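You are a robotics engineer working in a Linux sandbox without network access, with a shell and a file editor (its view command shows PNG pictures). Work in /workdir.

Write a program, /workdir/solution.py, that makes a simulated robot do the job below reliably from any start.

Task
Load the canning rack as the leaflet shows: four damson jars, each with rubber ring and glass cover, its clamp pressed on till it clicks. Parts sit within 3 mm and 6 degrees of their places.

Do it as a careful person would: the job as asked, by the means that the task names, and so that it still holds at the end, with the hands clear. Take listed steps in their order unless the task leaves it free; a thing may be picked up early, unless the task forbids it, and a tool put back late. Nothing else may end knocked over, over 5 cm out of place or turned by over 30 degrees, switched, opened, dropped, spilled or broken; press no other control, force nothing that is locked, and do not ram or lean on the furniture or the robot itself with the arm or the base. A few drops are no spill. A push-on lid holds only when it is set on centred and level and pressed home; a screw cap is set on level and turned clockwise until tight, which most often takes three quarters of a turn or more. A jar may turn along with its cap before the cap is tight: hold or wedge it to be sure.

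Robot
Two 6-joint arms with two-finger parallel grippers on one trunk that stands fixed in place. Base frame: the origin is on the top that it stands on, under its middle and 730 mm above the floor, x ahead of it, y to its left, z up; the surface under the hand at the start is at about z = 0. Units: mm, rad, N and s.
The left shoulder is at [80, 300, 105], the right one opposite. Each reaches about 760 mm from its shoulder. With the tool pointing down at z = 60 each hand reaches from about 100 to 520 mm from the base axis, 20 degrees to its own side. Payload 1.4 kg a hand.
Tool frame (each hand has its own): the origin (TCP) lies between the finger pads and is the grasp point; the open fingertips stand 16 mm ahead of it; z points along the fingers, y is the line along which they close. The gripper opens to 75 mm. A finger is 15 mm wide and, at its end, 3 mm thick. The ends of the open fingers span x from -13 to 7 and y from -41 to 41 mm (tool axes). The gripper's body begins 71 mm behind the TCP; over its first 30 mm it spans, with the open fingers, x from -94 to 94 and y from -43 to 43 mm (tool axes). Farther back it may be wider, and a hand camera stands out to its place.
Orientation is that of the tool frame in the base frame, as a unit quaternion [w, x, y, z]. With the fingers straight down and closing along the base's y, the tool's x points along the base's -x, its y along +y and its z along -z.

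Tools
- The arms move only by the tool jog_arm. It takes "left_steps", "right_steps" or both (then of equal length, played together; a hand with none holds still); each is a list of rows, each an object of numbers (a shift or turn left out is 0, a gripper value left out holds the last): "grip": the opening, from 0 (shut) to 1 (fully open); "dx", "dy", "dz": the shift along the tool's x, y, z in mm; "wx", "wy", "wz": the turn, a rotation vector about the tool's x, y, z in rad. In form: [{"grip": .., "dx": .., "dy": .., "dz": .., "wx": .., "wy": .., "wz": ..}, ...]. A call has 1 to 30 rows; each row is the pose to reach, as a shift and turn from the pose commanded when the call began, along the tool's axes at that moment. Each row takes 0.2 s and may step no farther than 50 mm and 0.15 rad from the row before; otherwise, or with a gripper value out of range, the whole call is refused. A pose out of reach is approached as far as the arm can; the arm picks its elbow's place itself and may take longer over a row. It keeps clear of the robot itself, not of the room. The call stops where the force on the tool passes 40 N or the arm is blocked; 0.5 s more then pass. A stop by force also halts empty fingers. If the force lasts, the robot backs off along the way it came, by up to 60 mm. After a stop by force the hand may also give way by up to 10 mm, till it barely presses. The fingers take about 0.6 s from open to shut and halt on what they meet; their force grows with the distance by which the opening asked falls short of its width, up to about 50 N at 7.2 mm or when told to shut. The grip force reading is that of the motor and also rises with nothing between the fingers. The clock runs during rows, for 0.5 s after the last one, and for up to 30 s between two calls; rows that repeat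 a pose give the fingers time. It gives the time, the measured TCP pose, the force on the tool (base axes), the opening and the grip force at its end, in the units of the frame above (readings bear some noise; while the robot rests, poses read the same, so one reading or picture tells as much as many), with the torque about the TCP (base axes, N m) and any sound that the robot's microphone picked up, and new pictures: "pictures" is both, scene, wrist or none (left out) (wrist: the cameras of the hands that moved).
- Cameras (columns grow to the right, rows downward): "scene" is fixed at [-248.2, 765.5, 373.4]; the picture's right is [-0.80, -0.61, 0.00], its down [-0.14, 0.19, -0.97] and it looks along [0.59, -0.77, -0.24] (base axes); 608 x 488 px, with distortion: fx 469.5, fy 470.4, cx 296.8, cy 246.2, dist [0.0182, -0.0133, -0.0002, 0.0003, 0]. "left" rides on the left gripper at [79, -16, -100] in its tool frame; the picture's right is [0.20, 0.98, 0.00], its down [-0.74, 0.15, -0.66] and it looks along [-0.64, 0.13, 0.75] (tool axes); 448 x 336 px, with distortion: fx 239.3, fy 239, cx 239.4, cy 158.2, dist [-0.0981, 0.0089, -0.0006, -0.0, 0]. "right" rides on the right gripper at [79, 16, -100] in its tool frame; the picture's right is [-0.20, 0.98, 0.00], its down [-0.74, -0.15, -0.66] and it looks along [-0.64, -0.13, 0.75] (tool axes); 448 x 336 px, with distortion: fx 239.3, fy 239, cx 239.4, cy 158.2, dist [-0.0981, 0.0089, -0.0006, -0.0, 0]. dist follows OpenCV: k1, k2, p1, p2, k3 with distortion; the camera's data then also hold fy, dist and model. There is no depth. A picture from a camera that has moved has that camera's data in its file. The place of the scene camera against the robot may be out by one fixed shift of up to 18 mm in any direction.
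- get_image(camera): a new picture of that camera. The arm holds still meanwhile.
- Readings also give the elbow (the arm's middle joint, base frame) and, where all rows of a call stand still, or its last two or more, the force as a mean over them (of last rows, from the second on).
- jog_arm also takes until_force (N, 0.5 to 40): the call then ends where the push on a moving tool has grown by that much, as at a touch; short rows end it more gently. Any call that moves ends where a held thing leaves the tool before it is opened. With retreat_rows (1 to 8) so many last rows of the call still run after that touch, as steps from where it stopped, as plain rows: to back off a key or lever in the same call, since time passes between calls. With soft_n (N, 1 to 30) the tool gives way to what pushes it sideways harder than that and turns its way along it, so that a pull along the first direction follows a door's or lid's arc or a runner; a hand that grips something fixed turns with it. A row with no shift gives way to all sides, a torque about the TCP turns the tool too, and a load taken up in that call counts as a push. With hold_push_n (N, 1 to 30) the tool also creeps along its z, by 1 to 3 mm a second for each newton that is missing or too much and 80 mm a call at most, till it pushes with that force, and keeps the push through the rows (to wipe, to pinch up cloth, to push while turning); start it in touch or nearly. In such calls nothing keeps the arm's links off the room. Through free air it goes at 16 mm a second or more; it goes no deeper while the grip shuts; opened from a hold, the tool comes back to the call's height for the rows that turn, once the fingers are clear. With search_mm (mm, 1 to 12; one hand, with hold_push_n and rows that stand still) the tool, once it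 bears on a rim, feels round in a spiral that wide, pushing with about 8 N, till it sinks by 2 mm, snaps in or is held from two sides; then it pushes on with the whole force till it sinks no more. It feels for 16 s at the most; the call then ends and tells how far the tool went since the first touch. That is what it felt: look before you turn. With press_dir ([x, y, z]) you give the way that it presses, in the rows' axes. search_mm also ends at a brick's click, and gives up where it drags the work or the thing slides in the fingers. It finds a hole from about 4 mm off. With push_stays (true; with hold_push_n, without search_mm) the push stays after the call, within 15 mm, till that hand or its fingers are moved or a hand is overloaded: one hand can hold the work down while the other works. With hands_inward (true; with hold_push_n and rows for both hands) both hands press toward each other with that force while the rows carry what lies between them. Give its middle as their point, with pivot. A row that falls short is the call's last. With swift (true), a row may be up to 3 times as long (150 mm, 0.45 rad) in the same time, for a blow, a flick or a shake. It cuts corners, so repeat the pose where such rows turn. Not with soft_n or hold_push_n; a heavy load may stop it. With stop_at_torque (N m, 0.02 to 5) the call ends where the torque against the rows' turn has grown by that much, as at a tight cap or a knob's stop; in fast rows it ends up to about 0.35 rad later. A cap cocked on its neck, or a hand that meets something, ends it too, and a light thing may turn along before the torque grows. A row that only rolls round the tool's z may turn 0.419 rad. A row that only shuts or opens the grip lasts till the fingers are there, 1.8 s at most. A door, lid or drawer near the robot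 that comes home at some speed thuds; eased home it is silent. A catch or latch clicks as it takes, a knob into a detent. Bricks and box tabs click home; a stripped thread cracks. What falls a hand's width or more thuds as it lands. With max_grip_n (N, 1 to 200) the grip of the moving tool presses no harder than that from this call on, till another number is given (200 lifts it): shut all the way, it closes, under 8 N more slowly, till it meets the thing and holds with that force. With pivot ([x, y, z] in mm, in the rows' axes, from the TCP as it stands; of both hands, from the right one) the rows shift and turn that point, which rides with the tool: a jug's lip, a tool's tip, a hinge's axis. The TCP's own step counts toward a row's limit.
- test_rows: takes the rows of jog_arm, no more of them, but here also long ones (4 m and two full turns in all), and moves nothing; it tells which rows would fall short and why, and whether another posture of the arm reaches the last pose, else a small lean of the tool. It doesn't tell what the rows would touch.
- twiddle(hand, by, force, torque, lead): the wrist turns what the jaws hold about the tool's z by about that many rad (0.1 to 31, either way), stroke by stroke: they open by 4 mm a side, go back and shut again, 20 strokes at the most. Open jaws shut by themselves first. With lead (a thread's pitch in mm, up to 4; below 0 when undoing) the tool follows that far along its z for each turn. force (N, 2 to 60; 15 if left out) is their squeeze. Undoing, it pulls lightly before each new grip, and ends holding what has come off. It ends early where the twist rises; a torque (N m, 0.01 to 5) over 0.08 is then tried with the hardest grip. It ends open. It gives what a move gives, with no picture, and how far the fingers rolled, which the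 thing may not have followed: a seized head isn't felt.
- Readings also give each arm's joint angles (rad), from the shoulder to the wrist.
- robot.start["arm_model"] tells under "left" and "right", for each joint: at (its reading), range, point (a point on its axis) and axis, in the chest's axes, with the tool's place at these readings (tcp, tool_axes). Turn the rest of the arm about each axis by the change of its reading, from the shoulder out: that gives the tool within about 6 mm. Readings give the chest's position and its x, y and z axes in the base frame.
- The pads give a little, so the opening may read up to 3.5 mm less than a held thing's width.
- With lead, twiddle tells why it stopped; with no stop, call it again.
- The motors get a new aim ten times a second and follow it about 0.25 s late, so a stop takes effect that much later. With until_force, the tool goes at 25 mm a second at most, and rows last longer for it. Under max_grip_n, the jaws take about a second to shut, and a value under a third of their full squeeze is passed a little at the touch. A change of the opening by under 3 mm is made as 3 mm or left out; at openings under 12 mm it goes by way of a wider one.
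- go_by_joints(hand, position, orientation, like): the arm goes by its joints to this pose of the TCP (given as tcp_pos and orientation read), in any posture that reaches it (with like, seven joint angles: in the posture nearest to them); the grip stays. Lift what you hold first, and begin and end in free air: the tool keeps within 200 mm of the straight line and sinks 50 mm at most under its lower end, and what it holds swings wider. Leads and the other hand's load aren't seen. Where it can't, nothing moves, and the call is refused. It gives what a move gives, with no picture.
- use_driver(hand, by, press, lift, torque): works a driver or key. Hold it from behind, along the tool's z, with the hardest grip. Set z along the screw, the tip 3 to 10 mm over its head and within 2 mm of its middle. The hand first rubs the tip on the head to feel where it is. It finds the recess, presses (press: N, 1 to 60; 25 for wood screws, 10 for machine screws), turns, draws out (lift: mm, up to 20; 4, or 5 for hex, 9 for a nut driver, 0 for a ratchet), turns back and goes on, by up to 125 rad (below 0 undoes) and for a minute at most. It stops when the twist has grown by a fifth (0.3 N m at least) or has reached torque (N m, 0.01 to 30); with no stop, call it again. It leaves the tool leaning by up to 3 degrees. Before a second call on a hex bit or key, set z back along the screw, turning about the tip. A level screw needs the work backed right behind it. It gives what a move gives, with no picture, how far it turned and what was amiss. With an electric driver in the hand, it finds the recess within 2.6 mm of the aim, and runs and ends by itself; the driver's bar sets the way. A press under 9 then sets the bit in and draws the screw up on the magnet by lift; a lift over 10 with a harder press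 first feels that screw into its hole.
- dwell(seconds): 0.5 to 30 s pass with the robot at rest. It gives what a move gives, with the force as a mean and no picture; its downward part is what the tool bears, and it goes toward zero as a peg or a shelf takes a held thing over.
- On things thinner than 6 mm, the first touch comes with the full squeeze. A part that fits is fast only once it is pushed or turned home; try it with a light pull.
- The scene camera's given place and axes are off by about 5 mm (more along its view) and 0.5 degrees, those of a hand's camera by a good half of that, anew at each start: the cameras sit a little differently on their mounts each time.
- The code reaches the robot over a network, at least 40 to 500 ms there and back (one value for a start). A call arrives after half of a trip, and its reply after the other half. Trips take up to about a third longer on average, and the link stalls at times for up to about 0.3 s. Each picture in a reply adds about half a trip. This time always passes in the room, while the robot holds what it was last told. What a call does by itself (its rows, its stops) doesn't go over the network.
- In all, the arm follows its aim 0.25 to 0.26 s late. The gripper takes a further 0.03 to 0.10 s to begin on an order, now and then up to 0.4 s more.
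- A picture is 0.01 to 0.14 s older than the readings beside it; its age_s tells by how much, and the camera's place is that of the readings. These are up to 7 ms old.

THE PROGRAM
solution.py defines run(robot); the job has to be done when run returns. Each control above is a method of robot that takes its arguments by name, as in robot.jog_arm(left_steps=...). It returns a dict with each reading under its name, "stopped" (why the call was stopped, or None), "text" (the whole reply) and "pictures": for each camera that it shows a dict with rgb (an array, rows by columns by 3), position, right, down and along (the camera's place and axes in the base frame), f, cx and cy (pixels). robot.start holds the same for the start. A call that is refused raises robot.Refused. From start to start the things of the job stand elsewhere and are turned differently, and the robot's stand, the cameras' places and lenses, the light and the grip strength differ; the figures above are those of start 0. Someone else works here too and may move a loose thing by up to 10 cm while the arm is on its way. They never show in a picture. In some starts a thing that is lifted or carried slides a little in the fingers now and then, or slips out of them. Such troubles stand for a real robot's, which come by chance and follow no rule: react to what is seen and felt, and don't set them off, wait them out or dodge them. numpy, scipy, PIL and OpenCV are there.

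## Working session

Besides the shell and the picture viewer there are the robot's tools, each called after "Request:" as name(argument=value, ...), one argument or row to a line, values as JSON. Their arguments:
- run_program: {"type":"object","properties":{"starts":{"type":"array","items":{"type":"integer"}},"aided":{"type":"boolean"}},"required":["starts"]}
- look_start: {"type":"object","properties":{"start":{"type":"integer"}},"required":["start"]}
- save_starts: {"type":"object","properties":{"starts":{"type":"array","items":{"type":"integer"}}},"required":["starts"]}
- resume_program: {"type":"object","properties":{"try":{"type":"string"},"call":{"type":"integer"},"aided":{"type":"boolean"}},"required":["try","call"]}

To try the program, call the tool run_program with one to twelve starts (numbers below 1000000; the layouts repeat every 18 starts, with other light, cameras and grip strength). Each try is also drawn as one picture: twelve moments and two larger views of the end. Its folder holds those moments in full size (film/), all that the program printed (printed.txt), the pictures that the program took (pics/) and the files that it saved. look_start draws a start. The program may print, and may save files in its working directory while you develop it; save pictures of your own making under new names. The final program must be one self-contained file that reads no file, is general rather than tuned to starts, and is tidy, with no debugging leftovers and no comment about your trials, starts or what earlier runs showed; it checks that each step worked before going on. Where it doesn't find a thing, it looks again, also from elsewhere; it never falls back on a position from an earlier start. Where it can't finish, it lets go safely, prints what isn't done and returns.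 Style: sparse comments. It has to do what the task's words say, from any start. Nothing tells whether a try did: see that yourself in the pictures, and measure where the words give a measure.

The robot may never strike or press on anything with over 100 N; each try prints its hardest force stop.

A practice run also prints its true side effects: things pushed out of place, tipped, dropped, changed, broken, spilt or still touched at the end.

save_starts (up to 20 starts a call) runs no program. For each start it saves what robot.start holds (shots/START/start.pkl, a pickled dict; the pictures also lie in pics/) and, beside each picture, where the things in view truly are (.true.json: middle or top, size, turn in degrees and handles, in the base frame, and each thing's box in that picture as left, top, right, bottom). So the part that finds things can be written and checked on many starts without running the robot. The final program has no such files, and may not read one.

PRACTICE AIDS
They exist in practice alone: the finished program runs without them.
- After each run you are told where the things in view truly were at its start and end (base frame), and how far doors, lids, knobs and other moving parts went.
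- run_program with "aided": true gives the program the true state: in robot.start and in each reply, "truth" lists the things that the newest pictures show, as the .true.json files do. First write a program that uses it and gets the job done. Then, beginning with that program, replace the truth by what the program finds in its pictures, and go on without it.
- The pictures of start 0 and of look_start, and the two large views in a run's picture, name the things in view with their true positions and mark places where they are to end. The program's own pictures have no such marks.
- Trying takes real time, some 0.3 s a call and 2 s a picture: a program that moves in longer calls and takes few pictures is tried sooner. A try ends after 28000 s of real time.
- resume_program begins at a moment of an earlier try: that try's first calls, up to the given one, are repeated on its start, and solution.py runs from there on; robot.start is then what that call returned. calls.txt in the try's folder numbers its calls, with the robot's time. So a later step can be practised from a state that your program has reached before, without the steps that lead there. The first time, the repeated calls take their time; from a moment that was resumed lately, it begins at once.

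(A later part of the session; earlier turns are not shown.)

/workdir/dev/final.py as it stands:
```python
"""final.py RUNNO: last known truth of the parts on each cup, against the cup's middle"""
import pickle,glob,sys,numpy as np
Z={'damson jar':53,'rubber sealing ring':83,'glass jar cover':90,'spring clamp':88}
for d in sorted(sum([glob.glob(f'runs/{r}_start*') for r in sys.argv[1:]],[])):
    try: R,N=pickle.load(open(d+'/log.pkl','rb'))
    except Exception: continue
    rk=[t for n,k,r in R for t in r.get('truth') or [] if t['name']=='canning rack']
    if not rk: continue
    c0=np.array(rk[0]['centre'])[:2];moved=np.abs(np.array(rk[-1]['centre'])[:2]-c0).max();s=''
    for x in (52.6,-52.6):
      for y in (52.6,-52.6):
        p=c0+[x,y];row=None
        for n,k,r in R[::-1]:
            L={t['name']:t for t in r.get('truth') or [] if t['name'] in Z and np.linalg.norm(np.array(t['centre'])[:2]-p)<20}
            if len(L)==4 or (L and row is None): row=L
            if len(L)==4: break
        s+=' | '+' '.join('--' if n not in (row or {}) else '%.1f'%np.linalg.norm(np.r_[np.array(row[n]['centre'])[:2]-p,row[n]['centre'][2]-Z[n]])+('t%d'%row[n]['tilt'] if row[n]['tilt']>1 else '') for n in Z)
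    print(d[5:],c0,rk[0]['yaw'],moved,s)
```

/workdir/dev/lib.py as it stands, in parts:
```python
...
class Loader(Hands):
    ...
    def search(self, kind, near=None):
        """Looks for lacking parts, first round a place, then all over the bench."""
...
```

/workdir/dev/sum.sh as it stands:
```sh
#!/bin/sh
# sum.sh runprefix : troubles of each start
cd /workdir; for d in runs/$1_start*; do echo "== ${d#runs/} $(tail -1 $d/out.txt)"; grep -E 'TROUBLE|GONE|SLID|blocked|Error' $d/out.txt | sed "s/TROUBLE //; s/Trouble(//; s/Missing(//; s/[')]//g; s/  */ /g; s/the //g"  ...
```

Request:
run_program(
  starts=[54,55,56,57,58,61,63,65,66,67,68,71],
  aided=true,
)

```text
start 54: the program ran to its end; ended at 2386 s after 1194 calls; force stops 0; side effects: none; picture: runs/034_start54/film.png
truly, at the start (base frame, mm): damson jar middle [183.0, 224.0, 40.0], turned 38.0 degrees; rubber sealing ring middle [292.0, -290.0, 27.0], turned -90.0 degrees; glass jar cover middle [292.0, 295.0, 29.0], turned -90.0 degrees; damson jar middle [148.0, -60.0, 28.0], turned 82.0 degrees; rubber sealing ring middle [292.0, -385.0, 27.0], turned -90.0 degrees; glass jar cover middle [392.0, 295.0, 29.0], turned -90.0 degrees; damson jar middle [405.0, 87.0, 47.0], turned -143.0 degrees; rubber sealing ring middle [392.0, -290.0, 27.0], turned -90.0 degrees; glass jar cover middle [492.0, 195.0, 29.0], turned -90.0 degrees; damson jar middle [495.0, 296.0, 47.0], turned -84.0 degrees; rubber sealing ring middle [392.0, -385.0, 27.0], turned -90.0 degrees; glass jar cover middle [492.0, 95.0, 29.0], turned -90.0 degrees; spring clamp middle [219.0, -491.0, 19.0], turned 157.0 degrees; spring clamp middle [369.0, -476.0, 19.0], turned -55.0 degrees; spring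 clamp middle [548.0, -433.0, 17.0], turned 2.0 degrees; spring clamp middle [461.0, -389.0, 19.0], turned 85.0 degrees
truly, at the end (base frame, mm): damson jar middle [325.0, -49.0, 53.0], turned 95.0 degrees; rubber sealing ring middle [429.0, -153.0, 83.0], turned -13.0 degrees; glass jar cover middle [325.0, -50.0, 90.0], turned -165.0 degrees; damson jar middle [324.0, -153.0, 53.0], turned 155.0 degrees; rubber sealing ring middle [430.0, -48.0, 83.0], turned -24.0 degrees; glass jar cover middle [325.0, -153.0, 90.0], turned -150.0 degrees; damson jar middle [429.0, -153.0, 53.0], turned -172.0 degrees; rubber sealing ring middle [325.0, -152.0, 83.0], turned 11.0 degrees; glass jar cover middle [429.0, -153.0, 90.0], turned -133.0 degrees; damson jar middle [430.0, -48.0, 53.0], turned -129.0 degrees; rubber sealing ring middle [325.0, -50.0, 83.0], turned -117.0 degrees; glass jar cover middle [431.0, -49.0, 90.0], turned -105.0 degrees; spring clamp middle [429.0, -153.0, 88.0], turned 89.0 degrees; spring clamp middle [430.0, -48.0, 88.0], turned 89.0 degrees; spring clamp middle [324.0, -153.0, 88.0], turned 89.0 degrees; spring clamp middle [325.0, -49.0, 88.0], turned 90.0 degrees

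start 55: the program ran to its end; ended at 2336 s after 1084 calls; force stops 0; side effects: none; picture: runs/034_start55/film.png
truly, at the start (base frame, mm): damson jar middle [117.0, -19.0, 35.0], turned -143.0 degrees; rubber sealing ring middle [242.0, -240.0, 27.0], turned -90.0 degrees; damson jar middle [132.0, 151.0, 40.0], turned -158.0 degrees; rubber sealing ring middle [242.0, -335.0, 27.0], turned -90.0 degrees; glass jar cover middle [342.0, 345.0, 29.0], turned -90.0 degrees; damson jar middle [327.0, 118.0, 47.0], turned 1.0 degrees; rubber sealing ring middle [342.0, -240.0, 27.0], turned -90.0 degrees; glass jar cover middle [442.0, 245.0, 29.0], turned -90.0 degrees; damson jar middle [316.0, 252.0, 47.0], turned -25.0 degrees; rubber sealing ring middle [342.0, -335.0, 27.0], turned -90.0 degrees; glass jar cover middle [442.0, 145.0, 29.0], turned -90.0 degrees; spring clamp middle [171.0, -145.0, 19.0], turned 96.0 degrees; spring clamp middle [494.0, -350.0, 19.0], turned -119.0 degrees; spring clamp middle [421.0, -310.0, 19.0], turned -23.0 degrees; spring clamp middle [411.0, -218.0, 19.0], turned 53.0 degrees; canning leaflet middle [599.0, 290.0, 133.0], turned -90.0 degrees
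truly, at the end (base frame, mm): damson jar middle [378.0, -103.0, 53.0], turned -158.0 degrees; rubber sealing ring middle [275.0, 3.0, 83.0], turned -102.0 degrees; glass jar cover middle [275.0, 3.0, 90.0], turned 165.0 degrees; damson jar middle [275.0, -103.0, 53.0], turned -98.0 degrees; rubber sealing ring middle [275.0, -103.0, 83.0], turned 112.0 degrees; glass jar cover middle [274.0, -103.0, 90.0], turned -163.0 degrees; damson jar middle [275.0, 3.0, 53.0], turned -28.0 degrees; rubber sealing ring middle [378.0, -104.0, 83.0], turned -13.0 degrees; glass jar cover middle [380.0, 1.0, 90.0], turned -121.0 degrees; damson jar middle [380.0, 2.0, 53.0], turned -86.0 degrees; rubber sealing ring middle [380.0, 1.0, 83.0], turned -86.0 degrees; glass jar cover middle [377.0, -103.0, 90.0], turned -120.0 degrees; spring clamp middle [275.0, -103.0, 88.0], turned 90.0 degrees; spring clamp middle [275.0, 3.0, 88.0], turned 89.0 degrees; spring clamp middle [380.0, 2.0, 88.0], turned 90.0 degrees; spring clamp middle [378.0, -103.0, 88.0], turned 90.0 degrees

start 56: the program ran to its end; ended at 2316 s after 1192 calls; force stops 0; side effects: none; picture: runs/034_start56/film.png
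truly, at the start (base frame, mm): damson jar middle [147.0, 124.0, 28.0], turned 91.0 degrees; rubber sealing ring middle [292.0, -190.0, 27.0], turned -90.0 degrees; glass jar cover middle [292.0, 395.0, 29.0], turned -90.0 degrees; damson jar middle [175.0, 226.0, 35.0], turned -51.0 degrees; rubber sealing ring middle [292.0, -285.0, 27.0], turned -90.0 degrees; glass jar cover middle [392.0, 395.0, 29.0], turned -90.0 degrees; damson jar middle [392.0, 195.0, 47.0], turned -81.0 degrees; rubber sealing ring middle [392.0, -190.0, 27.0], turned -90.0 degrees; glass jar cover middle [492.0, 295.0, 29.0], turned -90.0 degrees; damson jar middle [369.0, 305.0, 47.0], turned -69.0 degrees; rubber sealing ring middle [392.0, -285.0, 27.0], turned -90.0 degrees; glass jar cover middle [492.0, 195.0, 29.0], turned -90.0 degrees; spring clamp middle [237.0, -346.0, 19.0], turned 150.0 degrees; spring clamp middle [491.0, -453.0, 19.0], turned 135.0 degrees; spring clamp middle [503.0, -146.0, 19.0], turned -173.0 degrees; spring clamp middle [516.0, -299.0, 19.0], turned -179.0 degrees
truly, at the end (base frame, mm): damson jar middle [324.0, -52.0, 53.0], turned -129.0 degrees; rubber sealing ring middle [429.0, 52.0, 83.0], turned 24.0 degrees; glass jar cover middle [326.0, 53.0, 90.0], turned 169.0 degrees; damson jar middle [325.0, 52.0, 53.0], turned 171.0 degrees; rubber sealing ring middle [324.0, 52.0, 83.0], turned -71.0 degrees; glass jar cover middle [324.0, -52.0, 90.0], turned -164.0 degrees; damson jar middle [428.0, 53.0, 53.0], turned -97.0 degrees; rubber sealing ring middle [324.0, -52.0, 83.0], turned -40.0 degrees; glass jar cover middle [428.0, 53.0, 90.0], turned -126.0 degrees; damson jar middle [429.0, -51.0, 53.0], turned -112.0 degrees; rubber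 sealing ring middle [430.0, -51.0, 83.0], turned 5.0 degrees; glass jar cover middle [429.0, -51.0, 90.0], turned -120.0 degrees; spring clamp middle [428.0, 53.0, 88.0], turned 90.0 degrees; spring clamp middle [429.0, -51.0, 88.0], turned 90.0 degrees; spring clamp middle [324.0, -52.0, 88.0], turned 89.0 degrees; spring clamp middle [325.0, 52.0, 88.0], turned 90.0 degrees

start 57: the program ran to its end; ended at 3004 s after 1401 calls; force stops 0; side effects: none; picture: runs/034_start57/film.png
truly, at the start (base frame, mm): damson jar middle [150.0, 50.0, 28.0], turned -86.0 degrees; rubber sealing ring middle [292.0, -90.0, 27.0], turned -90.0 degrees; glass jar cover middle [292.0, 495.0, 29.0], turned -90.0 degrees; damson jar middle [143.0, 382.0, 28.0], turned 94.0 degrees; rubber sealing ring middle [292.0, -185.0, 27.0], turned -90.0 degrees; glass jar cover middle [392.0, 495.0, 29.0], turned -90.0 degrees; damson jar middle [392.0, 295.0, 47.0], turned -81.0 degrees; rubber sealing ring middle [392.0, -90.0, 27.0], turned -90.0 degrees; glass jar cover middle [492.0, 395.0, 29.0], turned -90.0 degrees; damson jar middle [413.0, 410.0, 47.0], turned 86.0 degrees; rubber sealing ring middle [392.0, -185.0, 27.0], turned -90.0 degrees; glass jar cover middle [492.0, 295.0, 29.0], turned -90.0 degrees; spring clamp middle [205.0, -376.0, 17.0], turned 10.0 degrees; spring clamp middle [517.0, -250.0, 19.0], turned 117.0 degrees; spring clamp middle [570.0, -82.0, 17.0], turned 112.0 degrees; spring clamp middle [535.0, 42.0, 19.0], turned 146.0 degrees
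truly, at the end (base frame, mm): damson jar middle [325.0, 47.0, 53.0], turned 78.0 degrees; rubber sealing ring middle [430.0, 47.0, 83.0], turned -61.0 degrees; glass jar cover middle [326.0, 151.0, 90.0], turned -166.0 degrees; damson jar middle [326.0, 151.0, 53.0], turned -107.0 degrees; rubber sealing ring middle [428.0, 151.0, 83.0], turned 19.0 degrees; glass jar cover middle [428.0, 152.0, 90.0], turned -136.0 degrees; damson jar middle [429.0, 47.0, 53.0], turned -112.0 degrees; rubber sealing ring middle [324.0, 47.0, 83.0], turned 22.0 degrees; glass jar cover middle [430.0, 47.0, 90.0], turned -168.0 degrees; damson jar middle [428.0, 152.0, 53.0], turned 55.0 degrees; rubber sealing ring middle [326.0, 151.0, 83.0], turned 46.0 degrees; glass jar cover middle [324.0, 47.0, 90.0], turned -134.0 degrees; spring clamp middle [325.0, 47.0, 88.0], turned 91.0 degrees; spring clamp middle [326.0, 151.0, 88.0], turned 90.0 degrees; spring clamp middle [429.0, 47.0, 88.0], turned -90.0 degrees; spring clamp middle [428.0, 152.0, 88.0], turned 91.0 degrees

start 58: the program ran to its end; ended at 2120 s after 1095 calls; force stops 0; side effects: none; picture: runs/034_start58/film.png
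truly, at the start (base frame, mm): damson jar middle [180.0, -7.0, 35.0], turned -149.0 degrees; rubber sealing ring middle [292.0, -190.0, 27.0], turned -90.0 degrees; glass jar cover middle [292.0, 395.0, 29.0], turned -90.0 degrees; damson jar middle [257.0, 281.0, 47.0], turned 175.0 degrees; rubber sealing ring middle [292.0, -285.0, 27.0], turned -90.0 degrees; glass jar cover middle [392.0, 395.0, 29.0], turned -90.0 degrees; damson jar middle [392.0, 195.0, 47.0], turned -81.0 degrees; rubber sealing ring middle [392.0, -190.0, 27.0], turned -90.0 degrees; glass jar cover middle [492.0, 295.0, 29.0], turned -90.0 degrees; damson jar middle [392.0, 295.0, 47.0], turned -69.0 degrees; rubber sealing ring middle [392.0, -285.0, 27.0], turned -90.0 degrees; glass jar cover middle [492.0, 195.0, 29.0], turned -90.0 degrees; spring clamp middle [163.0, -159.0, 7.0], turned -85.0 degrees; spring clamp middle [366.0, -432.0, 19.0], turned 76.0 degrees; spring clamp middle [446.0, -416.0, 19.0], turned -12.0 degrees; spring clamp middle [485.0, -362.0, 19.0], turned -151.0 degrees
truly, at the end (base frame, mm): damson jar middle [428.0, -52.0, 53.0], turned -180.0 degrees; rubber sealing ring middle [428.0, -52.0, 83.0], turned -33.0 degrees; glass jar cover middle [323.0, 53.0, 90.0], turned 176.0 degrees; damson jar middle [324.0, 53.0, 53.0], turned 98.0 degrees; rubber sealing ring middle [429.0, 52.0, 83.0], turned -111.0 degrees; glass jar cover middle [323.0, -53.0, 90.0], turned -161.0 degrees; damson jar middle [429.0, 52.0, 53.0], turned -95.0 degrees; rubber sealing ring middle [323.0, 53.0, 83.0], turned 23.0 degrees; glass jar cover middle [429.0, 52.0, 90.0], turned -119.0 degrees; damson jar middle [324.0, -53.0, 53.0], turned -113.0 degrees; rubber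 sealing ring middle [324.0, -53.0, 83.0], turned -3.0 degrees; glass jar cover middle [428.0, -52.0, 90.0], turned -122.0 degrees; spring clamp middle [428.0, -52.0, 88.0], turned 90.0 degrees; spring clamp middle [429.0, 52.0, 88.0], turned 90.0 degrees; spring clamp middle [324.0, 53.0, 88.0], turned 90.0 degrees; spring clamp middle [324.0, -53.0, 88.0], turned 89.0 degrees

start 61: the program ran to its end; ended at 2203 s after 1137 calls; force stops 0; side effects: none; picture: runs/034_start61/film.png
truly, at the start (base frame, mm): damson jar middle [184.0, 11.0, 35.0], turned 73.0 degrees; rubber sealing ring middle [292.0, -290.0, 27.0], turned -90.0 degrees; glass jar cover middle [292.0, 295.0, 29.0], turned -90.0 degrees; damson jar middle [273.0, 108.0, 47.0], turned -178.0 degrees; rubber sealing ring middle [292.0, -385.0, 27.0], turned -90.0 degrees; glass jar cover middle [392.0, 295.0, 29.0], turned -90.0 degrees; damson jar middle [494.0, 285.0, 47.0], turned -146.0 degrees; rubber sealing ring middle [392.0, -290.0, 27.0], turned -90.0 degrees; glass jar cover middle [492.0, 195.0, 29.0], turned -90.0 degrees; damson jar middle [397.0, 70.0, 47.0], turned 14.0 degrees; rubber sealing ring middle [392.0, -385.0, 27.0], turned -90.0 degrees; glass jar cover middle [492.0, 95.0, 29.0], turned -90.0 degrees; spring clamp middle [192.0, -203.0, 14.0], turned -42.0 degrees; spring clamp middle [447.0, -310.0, 19.0], turned 87.0 degrees; spring clamp middle [496.0, -540.0, 19.0], turned 20.0 degrees; spring clamp middle [536.0, -298.0, 19.0], turned -151.0 degrees
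truly, at the end (base frame, mm): damson jar middle [428.0, -153.0, 53.0], turned 28.0 degrees; rubber sealing ring middle [324.0, -153.0, 83.0], turned -107.0 degrees; glass jar cover middle [323.0, -49.0, 90.0], turned 171.0 degrees; damson jar middle [429.0, -48.0, 53.0], turned 152.0 degrees; rubber sealing ring middle [429.0, -48.0, 83.0], turned -2.0 degrees; glass jar cover middle [324.0, -153.0, 90.0], turned -156.0 degrees; damson jar middle [324.0, -49.0, 53.0], turned 153.0 degrees; rubber sealing ring middle [428.0, -153.0, 83.0], turned -29.0 degrees; glass jar cover middle [429.0, -48.0, 90.0], turned -118.0 degrees; damson jar middle [325.0, -153.0, 53.0], turned -2.0 degrees; rubber sealing ring middle [324.0, -49.0, 83.0], turned -158.0 degrees; glass jar cover middle [427.0, -153.0, 90.0], turned -106.0 degrees; spring clamp middle [324.0, -49.0, 88.0], turned 90.0 degrees; spring clamp middle [429.0, -48.0, 88.0], turned 91.0 degrees; spring clamp middle [325.0, -153.0, 88.0], turned -90.0 degrees; spring clamp middle [428.0, -153.0, 88.0], turned 91.0 degrees

start 63: the program ran to its end; ended at 2625 s after 1211 calls; force stops 0; side effects: none; picture: runs/034_start63/film.png
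truly, at the start (base frame, mm): damson jar middle [151.0, 275.0, 28.0], turned -91.0 degrees; rubber sealing ring middle [292.0, -390.0, 27.0], turned -90.0 degrees; glass jar cover middle [292.0, 195.0, 29.0], turned -90.0 degrees; damson jar middle [145.0, 128.0, 28.0], turned -88.0 degrees; rubber sealing ring middle [292.0, -485.0, 27.0], turned -90.0 degrees; glass jar cover middle [392.0, 195.0, 29.0], turned -90.0 degrees; damson jar middle [375.0, -13.0, 47.0], turned -165.0 degrees; rubber sealing ring middle [392.0, -390.0, 27.0], turned -90.0 degrees; glass jar cover middle [492.0, 95.0, 29.0], turned -90.0 degrees; damson jar middle [392.0, 95.0, 47.0], turned -69.0 degrees; rubber sealing ring middle [392.0, -485.0, 27.0], turned -90.0 degrees; glass jar cover middle [492.0, -5.0, 29.0], turned -90.0 degrees; spring clamp middle [176.0, -604.0, 7.0], turned -88.0 degrees; spring clamp middle [332.0, -595.0, 29.0], turned -90.0 degrees; spring clamp middle [460.0, -569.0, 19.0], turned 100.0 degrees; spring clamp middle [535.0, -566.0, 19.0], turned 166.0 degrees
truly, at the end (base frame, mm): damson jar middle [324.0, -148.0, 53.0], turned 113.0 degrees; rubber sealing ring middle [430.0, -252.0, 83.0], turned 103.0 degrees; glass jar cover middle [430.0, -252.0, 90.0], turned -135.0 degrees; damson jar middle [324.0, -251.0, 53.0], turned 124.0 degrees; rubber sealing ring middle [429.0, -149.0, 83.0], turned -98.0 degrees; glass jar cover middle [324.0, -149.0, 90.0], turned -137.0 degrees; damson jar middle [429.0, -149.0, 53.0], turned 165.0 degrees; rubber sealing ring middle [324.0, -149.0, 83.0], turned -132.0 degrees; glass jar cover middle [324.0, -251.0, 90.0], turned -148.0 degrees; damson jar middle [430.0, -252.0, 53.0], turned -113.0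 degrees; rubber sealing ring middle [323.0, -252.0, 83.0], turned -118.0 degrees; glass jar cover middle [428.0, -149.0, 90.0], turned -90.0 degrees; spring clamp middle [430.0, -252.0, 88.0], turned 91.0 degrees; spring clamp middle [429.0, -149.0, 88.0], turned -91.0 degrees; spring clamp middle [324.0, -148.0, 88.0], turned -92.0 degrees; spring clamp middle [324.0, -251.0, 88.0], turned 90.0 degrees

start 65: the program ran to its end; ended at 2203 s after 1140 calls; force stops 0; side effects: none; picture: runs/034_start65/film.png
truly, at the start (base frame, mm): damson jar middle [177.0, 58.0, 35.0], turned 30.0 degrees; rubber sealing ring middle [292.0, -390.0, 27.0], turned -90.0 degrees; glass jar cover middle [292.0, 195.0, 29.0], turned -90.0 degrees; damson jar middle [184.0, 154.0, 40.0], turned 105.0 degrees; rubber sealing ring middle [292.0, -485.0, 27.0], turned -90.0 degrees; glass jar cover middle [392.0, 195.0, 29.0], turned -90.0 degrees; damson jar middle [392.0, -5.0, 47.0], turned -81.0 degrees; rubber sealing ring middle [392.0, -390.0, 27.0], turned -90.0 degrees; glass jar cover middle [492.0, 95.0, 29.0], turned -90.0 degrees; damson jar middle [392.0, 95.0, 47.0], turned -69.0 degrees; rubber sealing ring middle [392.0, -485.0, 27.0], turned -90.0 degrees; glass jar cover middle [492.0, -5.0, 29.0], turned -90.0 degrees; spring clamp middle [192.0, -350.0, 15.0], turned -152.0 degrees; spring clamp middle [496.0, -445.0, 19.0], turned -111.0 degrees; spring clamp middle [432.0, -586.0, 19.0], turned -38.0 degrees; spring clamp middle [542.0, -635.0, 19.0], turned -14.0 degrees
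truly, at the end (base frame, mm): damson jar middle [430.0, -253.0, 53.0], turned -52.0 degrees; rubber sealing ring middle [430.0, -253.0, 83.0], turned -116.0 degrees; glass jar cover middle [430.0, -253.0, 90.0], turned -150.0 degrees; damson jar middle [324.0, -252.0, 53.0], turned -31.0 degrees; rubber sealing ring middle [428.0, -147.0, 83.0], turned 28.0 degrees; glass jar cover middle [325.0, -253.0, 90.0], turned -167.0 degrees; damson jar middle [429.0, -147.0, 53.0], turned -112.0 degrees; rubber sealing ring middle [325.0, -148.0, 83.0], turned -147.0 degrees; glass jar cover middle [326.0, -148.0, 90.0], turned -121.0 degrees; damson jar middle [325.0, -148.0, 53.0], turned -99.0 degrees; rubber sealing ring middle [325.0, -253.0, 83.0], turned -163.0 degrees; glass jar cover middle [428.0, -147.0, 90.0], turned -91.0 degrees; spring clamp middle [325.0, -148.0, 88.0], turned 90.0 degrees; spring clamp middle [429.0, -147.0, 88.0], turned -90.0 degrees; spring clamp middle [430.0, -253.0, 88.0], turned 89.0 degrees; spring clamp middle [324.0, -252.0, 88.0], turned 90.0 degrees

start 66: the program ran to its end; ended at 2396 s after 1192 calls; force stops 0; side effects: none; picture: runs/034_start66/film.png
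truly, at the start (base frame, mm): damson jar middle [143.0, 449.0, 28.0], turned -92.0 degrees; rubber sealing ring middle [292.0, -140.0, 27.0], turned -90.0 degrees; glass jar cover middle [292.0, 445.0, 29.0], turned -90.0 degrees; damson jar middle [144.0, 70.0, 28.0], turned -90.0 degrees; rubber sealing ring middle [292.0, -235.0, 27.0], turned -90.0 degrees; glass jar cover middle [392.0, 445.0, 29.0], turned -90.0 degrees; damson jar middle [473.0, 489.0, 47.0], turned -160.0 degrees; rubber sealing ring middle [392.0, -140.0, 27.0], turned -90.0 degrees; glass jar cover middle [492.0, 345.0, 29.0], turned -90.0 degrees; damson jar middle [408.0, 339.0, 47.0], turned -33.0 degrees; rubber sealing ring middle [392.0, -235.0, 27.0], turned -90.0 degrees; glass jar cover middle [492.0, 245.0, 29.0], turned -90.0 degrees; spring clamp middle [208.0, -253.0, 18.0], turned -167.0 degrees; spring clamp middle [544.0, -357.0, 19.0], turned -24.0 degrees; spring clamp middle [461.0, -326.0, 19.0], turned -101.0 degrees; spring clamp middle [476.0, -145.0, 19.0], turned -24.0 degrees
truly, at the end (base frame, mm): damson jar middle [326.0, -3.0, 53.0], turned 94.0 degrees; rubber sealing ring middle [429.0, 103.0, 83.0], turned -27.0 degrees; glass jar cover middle [323.0, 102.0, 90.0], turned -107.0 degrees; damson jar middle [324.0, 102.0, 53.0], turned 42.0 degrees; rubber sealing ring middle [429.0, -2.0, 83.0], turned -3.0 degrees; glass jar cover middle [429.0, 102.0, 90.0], turned -137.0 degrees; damson jar middle [429.0, -2.0, 53.0], turned 125.0 degrees; rubber sealing ring middle [326.0, -3.0, 83.0], turned -21.0 degrees; glass jar cover middle [326.0, -4.0, 90.0], turned -136.0 degrees; damson jar middle [428.0, 103.0, 53.0], turned -78.0 degrees; glass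 jar cover middle [430.0, -2.0, 90.0], turned -119.0 degrees; spring clamp middle [326.0, -3.0, 88.0], turned 91.0 degrees; spring clamp middle [324.0, 102.0, 88.0], turned 89.0 degrees; spring clamp middle [428.0, 103.0, 88.0], turned 91.0 degrees; spring clamp middle [429.0, -2.0, 88.0], turned 90.0 degrees

start 67: the program ran to its end; ended at 2737 s after 1134 calls; force stops 0; side effects: none; picture: runs/034_start67/film.png
truly, at the start (base frame, mm): damson jar middle [166.0, 66.0, 35.0], turned -38.0 degrees; rubber sealing ring middle [292.0, -240.0, 27.0], turned -90.0 degrees; glass jar cover middle [292.0, 345.0, 29.0], turned -90.0 degrees; damson jar middle [252.0, 258.0, 47.0], turned 44.0 degrees; rubber sealing ring middle [292.0, -335.0, 27.0], turned -90.0 degrees; glass jar cover middle [392.0, 345.0, 29.0], turned -90.0 degrees; damson jar middle [378.0, 158.0, 47.0], turned 70.0 degrees; rubber sealing ring middle [392.0, -240.0, 27.0], turned -90.0 degrees; glass jar cover middle [492.0, 245.0, 29.0], turned -90.0 degrees; damson jar middle [483.0, 377.0, 47.0], turned -148.0 degrees; rubber sealing ring middle [392.0, -335.0, 27.0], turned -90.0 degrees; glass jar cover middle [492.0, 145.0, 29.0], turned -90.0 degrees; spring clamp middle [194.0, -174.0, 16.0], turned 22.0 degrees; spring clamp middle [488.0, -321.0, 19.0], turned 172.0 degrees; spring clamp middle [531.0, -248.0, 19.0], turned 124.0 degrees; spring clamp middle [390.0, -505.0, 19.0], turned 95.0 degrees
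truly, at the end (base frame, mm): damson jar middle [428.0, -102.0, 53.0], turned -82.0 degrees; rubber sealing ring middle [428.0, -102.0, 83.0], turned -15.0 degrees; glass jar cover middle [326.0, 1.0, 90.0], turned 180.0 degrees; damson jar middle [326.0, 1.0, 53.0], turned -34.0 degrees; rubber sealing ring middle [429.0, 1.0, 83.0], turned 12.0 degrees; glass jar cover middle [325.0, -103.0, 90.0], turned -149.0 degrees; damson jar middle [325.0, -103.0, 53.0], turned 42.0 degrees; rubber sealing ring middle [324.0, -103.0, 83.0], turned 39.0 degrees; glass jar cover middle [429.0, 2.0, 90.0], turned -129.0 degrees; damson jar middle [429.0, 2.0, 53.0], turned 152.0 degrees; rubber sealing ring middle [326.0, 1.0, 83.0], turned -99.0 degrees; glass jar cover middle [428.0, -102.0, 90.0], turned -120.0 degrees; spring clamp middle [326.0, 1.0, 88.0], turned 89.0 degrees; spring clamp middle [428.0, -102.0, 88.0], turned 90.0 degrees; spring clamp middle [325.0, -103.0, 88.0], turned 89.0 degrees; spring clamp middle [429.0, 2.0, 88.0], turned 89.0 degrees

start 68: the program ran to its end; ended at 5054 s after 2653 calls; force stops 0; side effects: none; picture: runs/034_start68/film.png
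truly, at the start (base frame, mm): damson jar middle [148.0, 444.0, 28.0], turned 82.0 degrees; rubber sealing ring middle [292.0, -140.0, 27.0], turned -90.0 degrees; glass jar cover middle [292.0, 445.0, 29.0], turned -90.0 degrees; damson jar middle [147.0, 241.0, 28.0], turned 84.0 degrees; rubber sealing ring middle [292.0, -235.0, 27.0], turned -90.0 degrees; glass jar cover middle [392.0, 445.0, 29.0], turned -90.0 degrees; damson jar middle [473.0, 500.0, 47.0], turned 2.0 degrees; rubber sealing ring middle [392.0, -140.0, 27.0], turned -90.0 degrees; glass jar cover middle [492.0, 345.0, 29.0], turned -90.0 degrees; damson jar middle [404.0, 361.0, 47.0], turned 22.0 degrees; rubber sealing ring middle [392.0, -235.0, 27.0], turned -90.0 degrees; glass jar cover middle [492.0, 245.0, 29.0], turned -90.0 degrees; spring clamp middle [192.0, -239.0, 14.0], turned 110.0 degrees; spring clamp middle [374.0, -420.0, 15.0], turned 2.0 degrees; spring clamp middle [501.0, -337.0, 19.0], turned -156.0 degrees; spring clamp middle [461.0, -199.0, 19.0], turned 120.0 degrees
truly, at the end (base frame, mm): damson jar middle [325.0, -2.0, 53.0], turned -147.0 degrees; rubber sealing ring middle [429.0, 103.0, 83.0], turned -26.0 degrees; glass jar cover middle [323.0, 102.0, 90.0], turned -120.0 degrees; damson jar middle [324.0, 102.0, 53.0], turned -128.0 degrees; rubber sealing ring middle [431.0, -3.0, 83.0], turned -108.0 degrees; glass jar cover middle [429.0, 103.0, 90.0], turned -134.0 degrees; damson jar middle [430.0, -3.0, 53.0], turned -57.0 degrees; rubber sealing ring middle [325.0, -2.0, 83.0], turned 27.0 degrees; glass jar cover middle [377.0, -35.0, 24.0], turned -80.0 degrees; damson jar middle [429.0, 102.0, 53.0], turned -21.0 degrees; rubber sealing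 ring middle [324.0, 103.0, 83.0], turned 25.0 degrees; glass jar cover middle [327.0, -2.0, 90.0], turned -136.0 degrees; spring clamp middle [188.0, -239.0, 7.0], turned 101.0 degrees; spring clamp middle [429.0, 102.0, 88.0], turned 91.0 degrees; spring clamp middle [325.0, -2.0, 88.0], turned -90.0 degrees; spring clamp middle [324.0, 102.0, 88.0], turned 91.0 degrees
Not done: cup 2 lacks its cover and what goes on it (no way to take the cover there).

start 71: the program ran to its end; ended at 2329 s after 1197 calls; force stops 0; side effects: none; picture: runs/034_start71/film.png
truly, at the start (base frame, mm): damson jar middle [218.0, 70.0, 47.0], turned -168.0 degrees; rubber sealing ring middle [292.0, -290.0, 27.0], turned -90.0 degrees; glass jar cover middle [292.0, 295.0, 29.0], turned -90.0 degrees; damson jar middle [180.0, 204.0, 39.0], turned -166.0 degrees; rubber sealing ring middle [292.0, -385.0, 27.0], turned -90.0 degrees; glass jar cover middle [392.0, 295.0, 29.0], turned -90.0 degrees; damson jar middle [406.0, 70.0, 47.0], turned 102.0 degrees; rubber sealing ring middle [392.0, -290.0, 27.0], turned -90.0 degrees; glass jar cover middle [492.0, 195.0, 29.0], turned -90.0 degrees; damson jar middle [386.0, 211.0, 47.0], turned -56.0 degrees; rubber sealing ring middle [392.0, -385.0, 27.0], turned -90.0 degrees; glass jar cover middle [492.0, 95.0, 29.0], turned -90.0 degrees; spring clamp middle [199.0, -344.0, 16.0], turned 156.0 degrees; spring clamp middle [433.0, -460.0, 19.0], turned -166.0 degrees; spring clamp middle [495.0, -362.0, 19.0], turned 136.0 degrees; spring clamp middle [516.0, -524.0, 19.0], turned -114.0 degrees
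truly, at the end (base frame, mm): damson jar middle [428.0, -152.0, 53.0], turned 133.0 degrees; rubber sealing ring middle [428.0, -152.0, 83.0], turned -9.0 degrees; glass jar cover middle [325.0, -50.0, 90.0], turned 165.0 degrees; damson jar middle [325.0, -49.0, 53.0], turned 43.0 degrees; rubber sealing ring middle [431.0, -49.0, 83.0], turned -13.0 degrees; glass jar cover middle [327.0, -152.0, 90.0], turned -150.0 degrees; damson jar middle [326.0, -153.0, 53.0], turned 86.0 degrees; rubber sealing ring middle [324.0, -50.0, 83.0], turned -13.0 degrees; glass jar cover middle [431.0, -48.0, 90.0], turned -106.0 degrees; damson jar middle [430.0, -49.0, 53.0], turned -82.0 degrees; rubber sealing ring middle [326.0, -153.0, 83.0], turned -100.0 degrees; glass jar cover middle [427.0, -153.0, 90.0], turned -117.0 degrees; spring clamp middle [326.0, -153.0, 88.0], turned 89.0 degrees; spring clamp middle [430.0, -49.0, 88.0], turned 90.0 degrees; spring clamp middle [325.0, -49.0, 88.0], turned 90.0 degrees; spring clamp middle [428.0, -152.0, 88.0], turned 91.0 degrees
```

```bash
cd /workdir && dev/sum.sh 034 && python3 dev/final.py 034
```

```text
== 034_start54 cpu 166
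[316] no way to take ring there;[804] SLID 0.68 0.87;
== 034_start55 cpu 169
[741] SLID 0.53 0.7;[888] SLID 0.54 0.69;[891] SLID 0.49 0.68;
== 034_start56 cpu 163
[239] SLID 0.33 0.57;[273] blocked 44.77 [ 0.48 -1.02 -6.41] [-1.1 0.2 0.8] [0.06 0.03 0. ];[280] hand met something;
== 034_start57 cpu 218
[1322] SLID 0.61 0.75;
== 034_start58 cpu 150
[454] fingers missed ring;
== 034_start61 cpu 164

== 034_start63 cpu 186
[360] blocked 44.77 [ 1.19 -0.25 -5.08] [-1.4 0.1 1. ] [ 0.03 -0.02 -0;[371] hand met something;[446] blocked 0 [ 0. 0.27 -10.42] [-0.7 0.2 0.7] [-0.03 -0.07 0. ];[456] hand met something;
== 034_start65 cpu 172
[831] SLID 0.63 0.82;
== 034_start66 cpu 165
[222] blocked 0 [ -1.1 -4.14 -15.62] [-1.3 0. 1.4] [-0.05 -0.03 0. ];[229] hand met something;[855] SLID 0.61 0.83;[1107] SLID 0.61 0.77;[1125] SLID 0.55 0.79;
== 034_start67 cpu 161

== 034_start68 cpu 287
[358] blocked 0 [ 0.06 -3.46 -14.23] [-0.8 5.4 12.5] [-0.73 1.17 -0.65;[367] hand met something;[1135] cover is not on jar;[1149] cover is not in its place;[1161] GONE cover [430.95 -2.64 90.5 ];[1302] GONE cover [378.26 -34.33 23.93];[1391] no way to take cover there;[1578] GONE cover [378.58 -34.87 23.62];[1670] no way to take cover there;[1846] no cover was found;[2012] no cover was found;[2125] no way to take cover there;[2149] no way to take cover there;[2163] GONE cover [378.36 -33.33 23.57];
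== 034_start71 cpu 167
[644] fingers missed ring;
034_start55 [327. -50.] -90.0 0.0  | 0.7 1.6 1.6 0.7 | 1.6 2.1 2.6 1.6 | 0.7 0.7 0.7 0.7 | 0.7 0.7 0.6 0.7
034_start56 [377.   0.] -90.0 0.0  | 1.6 0.8 1.6 1.6 | 1.7 1.6 1.7 1.7 | 0.8 0.7 1.6 0.8 | 0.7 0.7 0.7 0.7
034_start71 [ 377. -100.] -90.0 0.0  | 1.6 2.1 1.5 1.6 | 1.7 1.7 2.6 1.7 | 1.7 2.6 2.7 1.7 | 1.6 1.6 2.7 1.6
```

```bash
cd /workdir && grep -hE -B0 'PULL|follows|pull ' runs/034_start*/out.txt | sed 's/TRUE.*//' | paste - - - | awk '{print}' | cut -c1-130 | sed 's/\[[0-9]*\] //g' | sort | head -70
```

```text
--	PULL0 unsnapped	follows 218 229.81 35.43
--	PULL0 unsnapped	follows 292 177.03 58.41
--	PULL0 unsnapped	follows 306 248.42 40.59
--	PULL0 unsnapped	follows 310 130.89 69.61
--	PULL0 unsnapped	follows 310 194.4 75.66
--	PULL0 unsnapped	follows 311 330.43 68.76
--	PULL0 unsnapped	follows 315 223.94 66.71
--	PULL0 unsnapped	follows 322 148.3 57.85
--	PULL0 unsnapped	follows 326 208.6 70.16
--	PULL1 snapped	follows 256 11.34 132.68
--	PULL1 snapped	follows 285 55.55 370.56
--	PULL1 snapped	follows 286 56.78 317.84
--	PULL1 snapped	follows 293 27.46 399.67
--	PULL1 snapped	follows 294 24.71 142.41
--	PULL1 snapped	follows 296 54.25 186.68
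--	PULL1 snapped	follows 298 32.38 314.26
--	PULL1 snapped	follows 304 25.39 216.76
--	PULL1 snapped	follows 307 68.84 328.73
PULL0 unsnapped	follows 257 195.44 117.48	pull False 8.18 
PULL0 unsnapped	follows 267 168.9 55.21	pull False 9.36 
PULL0 unsnapped	follows 298 240.57 84.98	pull False 8.61 
PULL0 unsnapped	follows 303 394.26 84.34	pull False 15.78 
PULL0 unsnapped	follows 304 226.96 92.77	pull False 8.82 
PULL0 unsnapped	follows 310 198.08 68.65	pull False 9.25 
PULL0 unsnapped	follows 316 276.15 39.85	pull False 9.71 
PULL0 unsnapped	follows 318 279.88 101.87	pull False 10.57 
PULL0 unsnapped	follows 331 325.78 69.76	pull False 11.87 
PULL1 snapped	follows 241 27.68 153.03	pull True 9.41 
PULL1 snapped	follows 262 22.91 121.7	pull True 4.58 
PULL1 snapped	follows 279 29.28 207.77	pull True 3.91 
PULL1 snapped	follows 290 50.16 126.32	pull True 7.09 
PULL1 snapped	follows 305 16.45 228.31	pull True 8.44 
PULL1 snapped	follows 307 26.31 183.48	pull True 7.99 
PULL1 snapped	follows 310 47.27 178.08	pull True 8.19 
PULL1 snapped	follows 314 26.62 121.05	pull True 7.56 
PULL1 snapped	follows 326 97.86 83.56	pull False 6.79 
PULL1 snapped	follows 329 69.1 202.52	pull True 6.05 
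follows 172 31.75 240.75	pull True 7.98 	--
follows 285 39.83 165.88	pull True 6.09 	--
follows 287 44.6 129.62	pull True 9.25 	--
follows 300 153.36 97.6	pull False 10.23 	--
follows 301 58.33 277.82	pull True 6.89 	--
follows 301 76.6 297.6	pull True 7.13 	--
follows 302 231.9 40.07	pull False 10.31 	--
follows 307 177.7 61.46	pull False 11.07 	--
follows 307 60.39 157.69	pull True 6.26 	--
follows 308 42.69 157.98	pull True 8.24 	--
follows 310 131.12 76.13	pull False 10.21 	--
follows 310 193.62 52.06	pull False 9.63 	--
follows 310 351.4 131.48	pull False 12.11 	--
follows 311 137.77 34.41	pull False 11.61 	--
follows 313 204.67 79.36	pull False 10.07 	--
follows 323 30.67 157.59	pull True 8.2 	--
follows 327 129.08 50.79	pull False 9.31 	--
follows 329 266.76 53.43	pull False 11.97 	--
pull False 10.04 	--	PULL1 snapped
pull False 10.31 	--	PULL0 unsnapped
pull False 10.82 	--	PULL1 snapped
pull False 12.43 	--	PULL1 snapped
pull False 12.71 	--	follows 377 223.4 107.38
pull False 14.94 	--	PULL1 snapped
pull False 8.19 	--	PULL1 snapped
pull False 9.12 	--	PULL1 snapped
pull False 9.37 	--	follows 335 181.42 103.86
pull False 9.38 	--	PULL1 snapped
pull False 9.46 	--	PULL1 snapped
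pull True 4.73 	--	PULL0 unsnapped
pull True 5.69 	--	PULL0 unsnapped
pull True 7.62 	--	PULL0 unsnapped
pull True 8.02 	--	PULL0 unsnapped
```

```bash
cd /workdir && ls -l --time-style=full-iso runs/034_start*/out.txt | awk '{print $7,$9}' | cut -c1-8,19-; python3 - <<'EOF'
import glob,re
rows=[]
for f in sorted(glob.glob('runs/034_start*/out.txt')):
    tag=None
    for l in open(f):
        if 'PULL' in l: tag=l.split()[1]
        m=re.search(r'follows (\d+) (\S+) (\S+)',l)
        if m: r=float(m[2])/float(m[3]);n=m[1]
        m=re.search(r'\[(\d+)\] pull (\w+) (\S+)',l)
        if m: rows.append((tag or 'real',round(r,2),f[14:16],m[1],n,m[3]));tag=None
for t in('PULL0','PULL1','real'):
    L=sorted(r for r in rows if r[0]==t);print(t,len(L),[r[1] for r in L]);
print([r for r in rows if r[0]=='real' or .6<r[1]<1.7])
EOF
grep -nE '^\[(7[0-9][0-9]|[89][0-9][0-9]|1[01][0-9][0-9])\]' runs/034_start68/out.txt | grep -v KEPT | sed 's/  */ /g' | cut -c1-170 | sed -n '/cover/,$p' | head -75
```

```text
05:40:54 runs/034_start54/out.txt
05:41:42 runs/034_start55/out.txt
05:41:57 runs/034_start56/out.txt
05:52:43 runs/034_start57/out.txt
05:34:14 runs/034_start58/out.txt
05:39:28 runs/034_start61/out.txt
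05:43:44 runs/034_start63/out.txt
05:40:43 runs/034_start65/out.txt
05:42:08 runs/034_start66/out.txt
05:47:16 runs/034_start67/out.txt
06:26:24 runs/034_start68/out.txt
05:38:22 runs/034_start71/out.txt
PULL0 28 [1.57, 1.66, 1.72, 1.88, 2.45, 2.54, 2.56, 2.57, 2.58, 2.67, 2.75, 2.83, 2.89, 2.89, 2.97, 3.03, 3.06, 3.36, 3.72, 4.0, 4.67, 4.67, 4.81, 4.99, 5.79, 6.12, 6.49, 6.93]
PULL1 27 [0.07, 0.07, 0.09, 0.1, 0.12, 0.13, 0.14, 0.14, 0.15, 0.17, 0.18, 0.18, 0.19, 0.19, 0.21, 0.21, 0.22, 0.24, 0.26, 0.27, 0.27, 0.29, 0.34, 0.34, 0.38, 0.4, 1.17]
real 2 [1.75, 2.08]
[('PULL0', 1.57, '57', '1335', '300', '10.23'), ('PULL0', 1.66, '58', '1019', '257', '8.18'), ('PULL1', 1.17, '61', '1081', '326', '6.79'), ('real', 1.75, '65', '995', '335', '12.71'), ('real', 2.08, '65', '1011', '377', '10.31')]
162:[841] inspect cover 3 0.37 0.31 [390.67 445.03 28.58] 0.0 TRUE [392.0, 445.0, 29.0] t0 y-90.0
163:[841] --- cover [390.67 445.03 28.58] left hold 1 lean 10.0 stop None
164:[843] locate cover 0.79 moved [ 0.38 1.73 -0.06] to [391.05 446.77 23.02]
165:[848] shut 56.9 off [0.33 0.65 0.58] [-0.04 0.38 0.15] TRUE [392.0, 445.0, 29.0] t0 y-90.0
166:[852] in hand 0.85 [-0.82 -0.02 -0.65] [ 0.1 0.04 -0. ] gap 56.9 at [429.85 103.04 116.15] TRUE [428.0, 101.0, 117.0] t0 y-135.0
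167:[855] second look [-0.3 -0.45 1.06]
168:[857] entry True [ 0.11 0.15 -1.1 ] want [430.56 104.04 84.99] TRUE [429.0, 102.0, 97.0] t0 y-135.0
169:[859] down [-1.06 -0.57 -1.3 ] [ 2.9 -1.1 3.4] TRUE [429.0, 103.0, 90.0] t0 y-135.0
170:[868] check cover [-1.07 0.1 -0.12] 1.22 0.73 TRUE [429.0, 103.0, 90.0] t0 y-135.0
172:[874] inspect cover 3 0.39 0.34 [491.81 346.93 28.43] 0.0 TRUE [492.0, 345.0, 29.0] t0 y-90.0
173:[874] --- cover [491.81 346.93 28.43] left hold 2 lean 20.0 stop None
174:[878] locate cover 0.57 moved [-1.42 -0.16 -0.1 ] to [490.39 346.77 22.83]
175:[882] shut 56.9 off [-0.28 0.24 -0.51] [0.04 0.03 0.2 ] TRUE [492.0, 345.0, 29.0] t0 y-90.0
176:[886] in hand 0.86 [1.58 0.05 0.05] [-0. -0. -0.] gap 56.9 at [434.71 -5.27 118.39] TRUE [433.0, -9.0, 118.0] t1 y-133.0
177:[889] second look [-1.75 -2.11 0.99]
178:[892] entry True [-0.32 0.36 0.22] want [430.5 -2.6 86.1] TRUE [430.0, -3.0, 98.0] t0 y-133.0
179:[894] down [ 0.16 0.72 -1.12] [ 1.2 -0.7 1. ] TRUE [431.0, -3.0, 90.0] t0 y-132.0
180:[904] check cover [ 1.12 -0.61 0.06] 0.22 0.75 TRUE [431.0, -3.0, 90.0] t0 y-132.0
182:[912] inspect cover 3 0.32 0.29 [288.6 445.5 28.56] 0.0 TRUE [292.0, 445.0, 29.0] t0 y-90.0
183:[918] inspect cover 6 0.33 0.29 [290.11 446.48 28.18] 0.0 TRUE [292.0, 445.0, 29.0] t0 y-90.0
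184:[918] --- cover [290.11 446.48 28.18] left hold 0 lean 0.0 stop None
185:[921] locate cover 0.76 moved [ 0.2 -0.43 -0.07] to [290.3 446.05 22.61]
186:[927] shut 56.9 off [-0.72 0.1 -0.26] [-0.06 -0.17 -0.04] TRUE [292.0, 445.0, 29.0] t0 y-90.0
187:[930] in hand 0.77 [ 0.51 -0. 0.15] [ 0.02 0.07 -0. ] gap 56.9 at [325.27 103.44 112.21] TRUE [323.0, 102.0, 113.0] t1 y-120.0
188:[934] second look [-1.55 -1.16 0.69]
189:[939] entry True [ 0.21 -0.37 0.11] want [326.39 103.09 84.71] TRUE [326.0, 102.0, 97.0] t0 y-120.0
190:[941] down [ 0.02 -1.03 -0.55] [ 2.6 -1.6 4. ] TRUE [326.0, 102.0, 90.0] t0 y-120.0
191:[949] check cover [ 1.4 -0.1 0.29] 1.13 0.72 TRUE [326.0, 102.0, 90.0] t0 y-120.0
193:[955] inspect cover 3 0.4 0.33 [491.37 246.78 28.3 ] 0.0 TRUE [492.0, 245.0, 29.0] t0 y-90.0
194:[955] --- cover [491.37 246.78 28.3 ] left hold 1 lean 10.0 stop None
195:[959] locate cover 0.76 moved [ 0.81 -0.75 -0.01] to [492.18 246.03 22.78]
196:[967] shut 56.9 off [-0.33 -0.39 -1.24] [ 0.14 -0.4 0.06] TRUE [492.0, 245.0, 29.0] t0 y-90.0
197:[971] in hand 0.84 [-0.76 -0. -0.98] [ 0. -0.62 0. ] gap 56.9 at [325.22 -2.91 114.34] TRUE [323.0, -4.0, 114.0] t0 y-135.0
198:[974] second look [-1.19 0.2 0.49]
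199:[975] entry True [-0.14 0.05 -0.72] want [326.81 -2.23 85.55] TRUE [326.0, -3.0, 96.0] t1 y-134.0
200:[977] down [ 0.07 -0.51 0.42] [ 1.8 -3. 1.6] TRUE [326.0, -3.0, 90.0] t1 y-135.0
201:[986] check cover [ 1.71 -0.33 0.16] 0.54 0.65 TRUE [326.0, -3.0, 90.0] t0 y-135.0
203:[993] inspect clamp 3 0.52 0.3 [ 328.36 -434.74 9.62] 93.38 TRUE [326.0, -433.0, 7.0] t90 y-12.0
204:[993] --- clamp [ 328.36 -434.74 9.62] right hold 8 lean 39.41 stop (array([317.62, 259.65, 35.5 ]), np.float64(0.0))
205:[996] locate clamp 0.71 moved [-1.67 0.99 -0.03] to [ 325.37 -440.61 9.17]
206:[1006] shut 62.9 off [ 1.12 0.81 -1.78] [0.19 0.24 0.68] TRUE [325.0, -433.0, 7.0] t90 y-12.0
207:[1011] in hand 0.75 [0.2 0.05 0.39] [-0.13 -0.02 0.05] gap 62.9 at [317.39 259.85 50.16] TRUE [314.0, 262.0, 50.0] t3 y118.0
208:[1014] entry True [-0.1 0.26 1.25] want [317.62 259.65 35.5 ] TRUE [318.0, 261.0, 34.0] t3 y118.0
209:[1015] down [ 0.17 -0.04 0.38] [-0.6 -3. 1.7] TRUE [318.0, 260.0, 29.0] t2 y117.0
210:[1017] --- clamp [317.62 259.65 28.5 ] left hold 2 lean 12.0 stop None
211:[1022] locate clamp 0.76 moved [-0.11 1.86 0.08] to [317.52 261.51 35.58]
212:[1027] shut 62.9 off [0.68 0.65 0.53] [ 0.2 0.24 -0.05] TRUE [318.0, 261.0, 29.0] t0 y118.0
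213:[1031] in hand 0.75 [-0.25 0.1 -0.69] [ 0.06 -0.03 -0.08] gap 62.9 at [431.97 102.91 134.91] TRUE [431.0, 103.0, 135.0] t1 y90.0
214:[1031] cover seen 280 0.13
215:[1033] second look [-0.87 0.31 0.01]
216:[1037] entry True [-0.12 -0.61 -0.98] want [429.37 103.01 94.93] TRUE [429.0, 102.0, 114.0] t1 y90.0
217:[1039] probe 1.9 [ 3.8 -2.9 1.3]
218:[1040] down [ 0.79 -0.65 1.74] [ 4.1 -2.1 2.1] TRUE [429.0, 102.0, 90.0] t1 y90.0
219:[1040] PULL0 unsnapped
220:[1043] follows 329 266.76 53.43
221:[1043] pull False 11.97 TRUE [429.0, 102.0, 102.0] t1 y90.0
222:[1047] press 12.0 [ 0.4 -0.8 12.5] 2.66 None TRUE [430.0, 101.0, 89.0] t0 y90.0
223:[1049] press 20.0 [-0.7 1.7 19.7] 6.51 None heard: snap TRUE [430.0, 102.0, 88.0] t0 y90.0
224:[1050] PULL1 snapped
225:[1053] follows 329 69.1 202.52
226:[1053] pull True 6.05 TRUE [429.0, 102.0, 95.0] t1 y90.0
228:[1064] inspect clamp 3 0.33 0.2 [ 461.3 -200.08 19.55] 89.99 TRUE [461.0, -199.0, 19.0] t90 y120.0
229:[1064] --- clamp [ 461.3 -200.08 19.55] right hold 12 lean 0.01 stop (array([ 274.33, -362.47, 19. ]), np.float64(90.0))
230:[1067] locate clamp 0.65 moved [-0.92 0.39 -0.04] to [ 466.44 -196.17 19.52]
231:[1074] shut 62.9 off [0.34 0.38 0.6 ] [-0.31 0.17 -0.09] TRUE [460.0, -198.0, 19.0] t90 y120.0
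232:[1077] in hand 0.76 [-0.06 -0.02 -0.83] [ 0.07 -0.48 0.03] gap 62.9 at [ 275.83 -353.41 37.32] TRUE [275.0, -352.0, 36.0] t94 y0.0
233:[1079] entry True [-0.38 0.21 -0.44] want [ 274.33 -362.47 19. ] TRUE [275.0, -355.0, 22.0] t94 y0.0
234:[1080] down [ 0.96 -0.41 1.86] [-2.8 0.6 5.5] TRUE [274.0, -354.0, 20.0] t94 y0.0
235:[1082] --- clamp [ 274.33 -355.47 19. ] right hold 43 lean 38.0 stop (array([257.75, 214.48, 35.5 ]), np.float64(0.0))
236:[1084] locate clamp 0.64 moved [-0.42 0.14 0.01] to [ 273.91 -362.33 19.01]
237:[1089] shut 62.4 off [ 0.23 -0.11 -0.09] [-0.19 -0.15 -0.12] TRUE [273.0, -354.0, 19.0] t90 y0.0
238:[1093] in hand 0.72 [-0.44 0.01 0.45] [-0.01 -0.13 -0.16] gap 62.4 at [258.51 214.4 53.17] TRUE [257.0, 214.0, 53.0] t0 y150.0
239:[1097] entry True [0.01 0.16 0.47] want [257.75 214.48 35.5 ] TRUE [256.0, 214.0, 33.0] t1 y150.0
240:[1098] down [-0.02 0.12 0.54] [-1.7 -1.8 2.3] TRUE [256.0, 214.0, 29.0] t1 y150.0
241:[1100] --- clamp [257.75 214.48 28.5 ] right hold 4 lean 24.0 stop None
```

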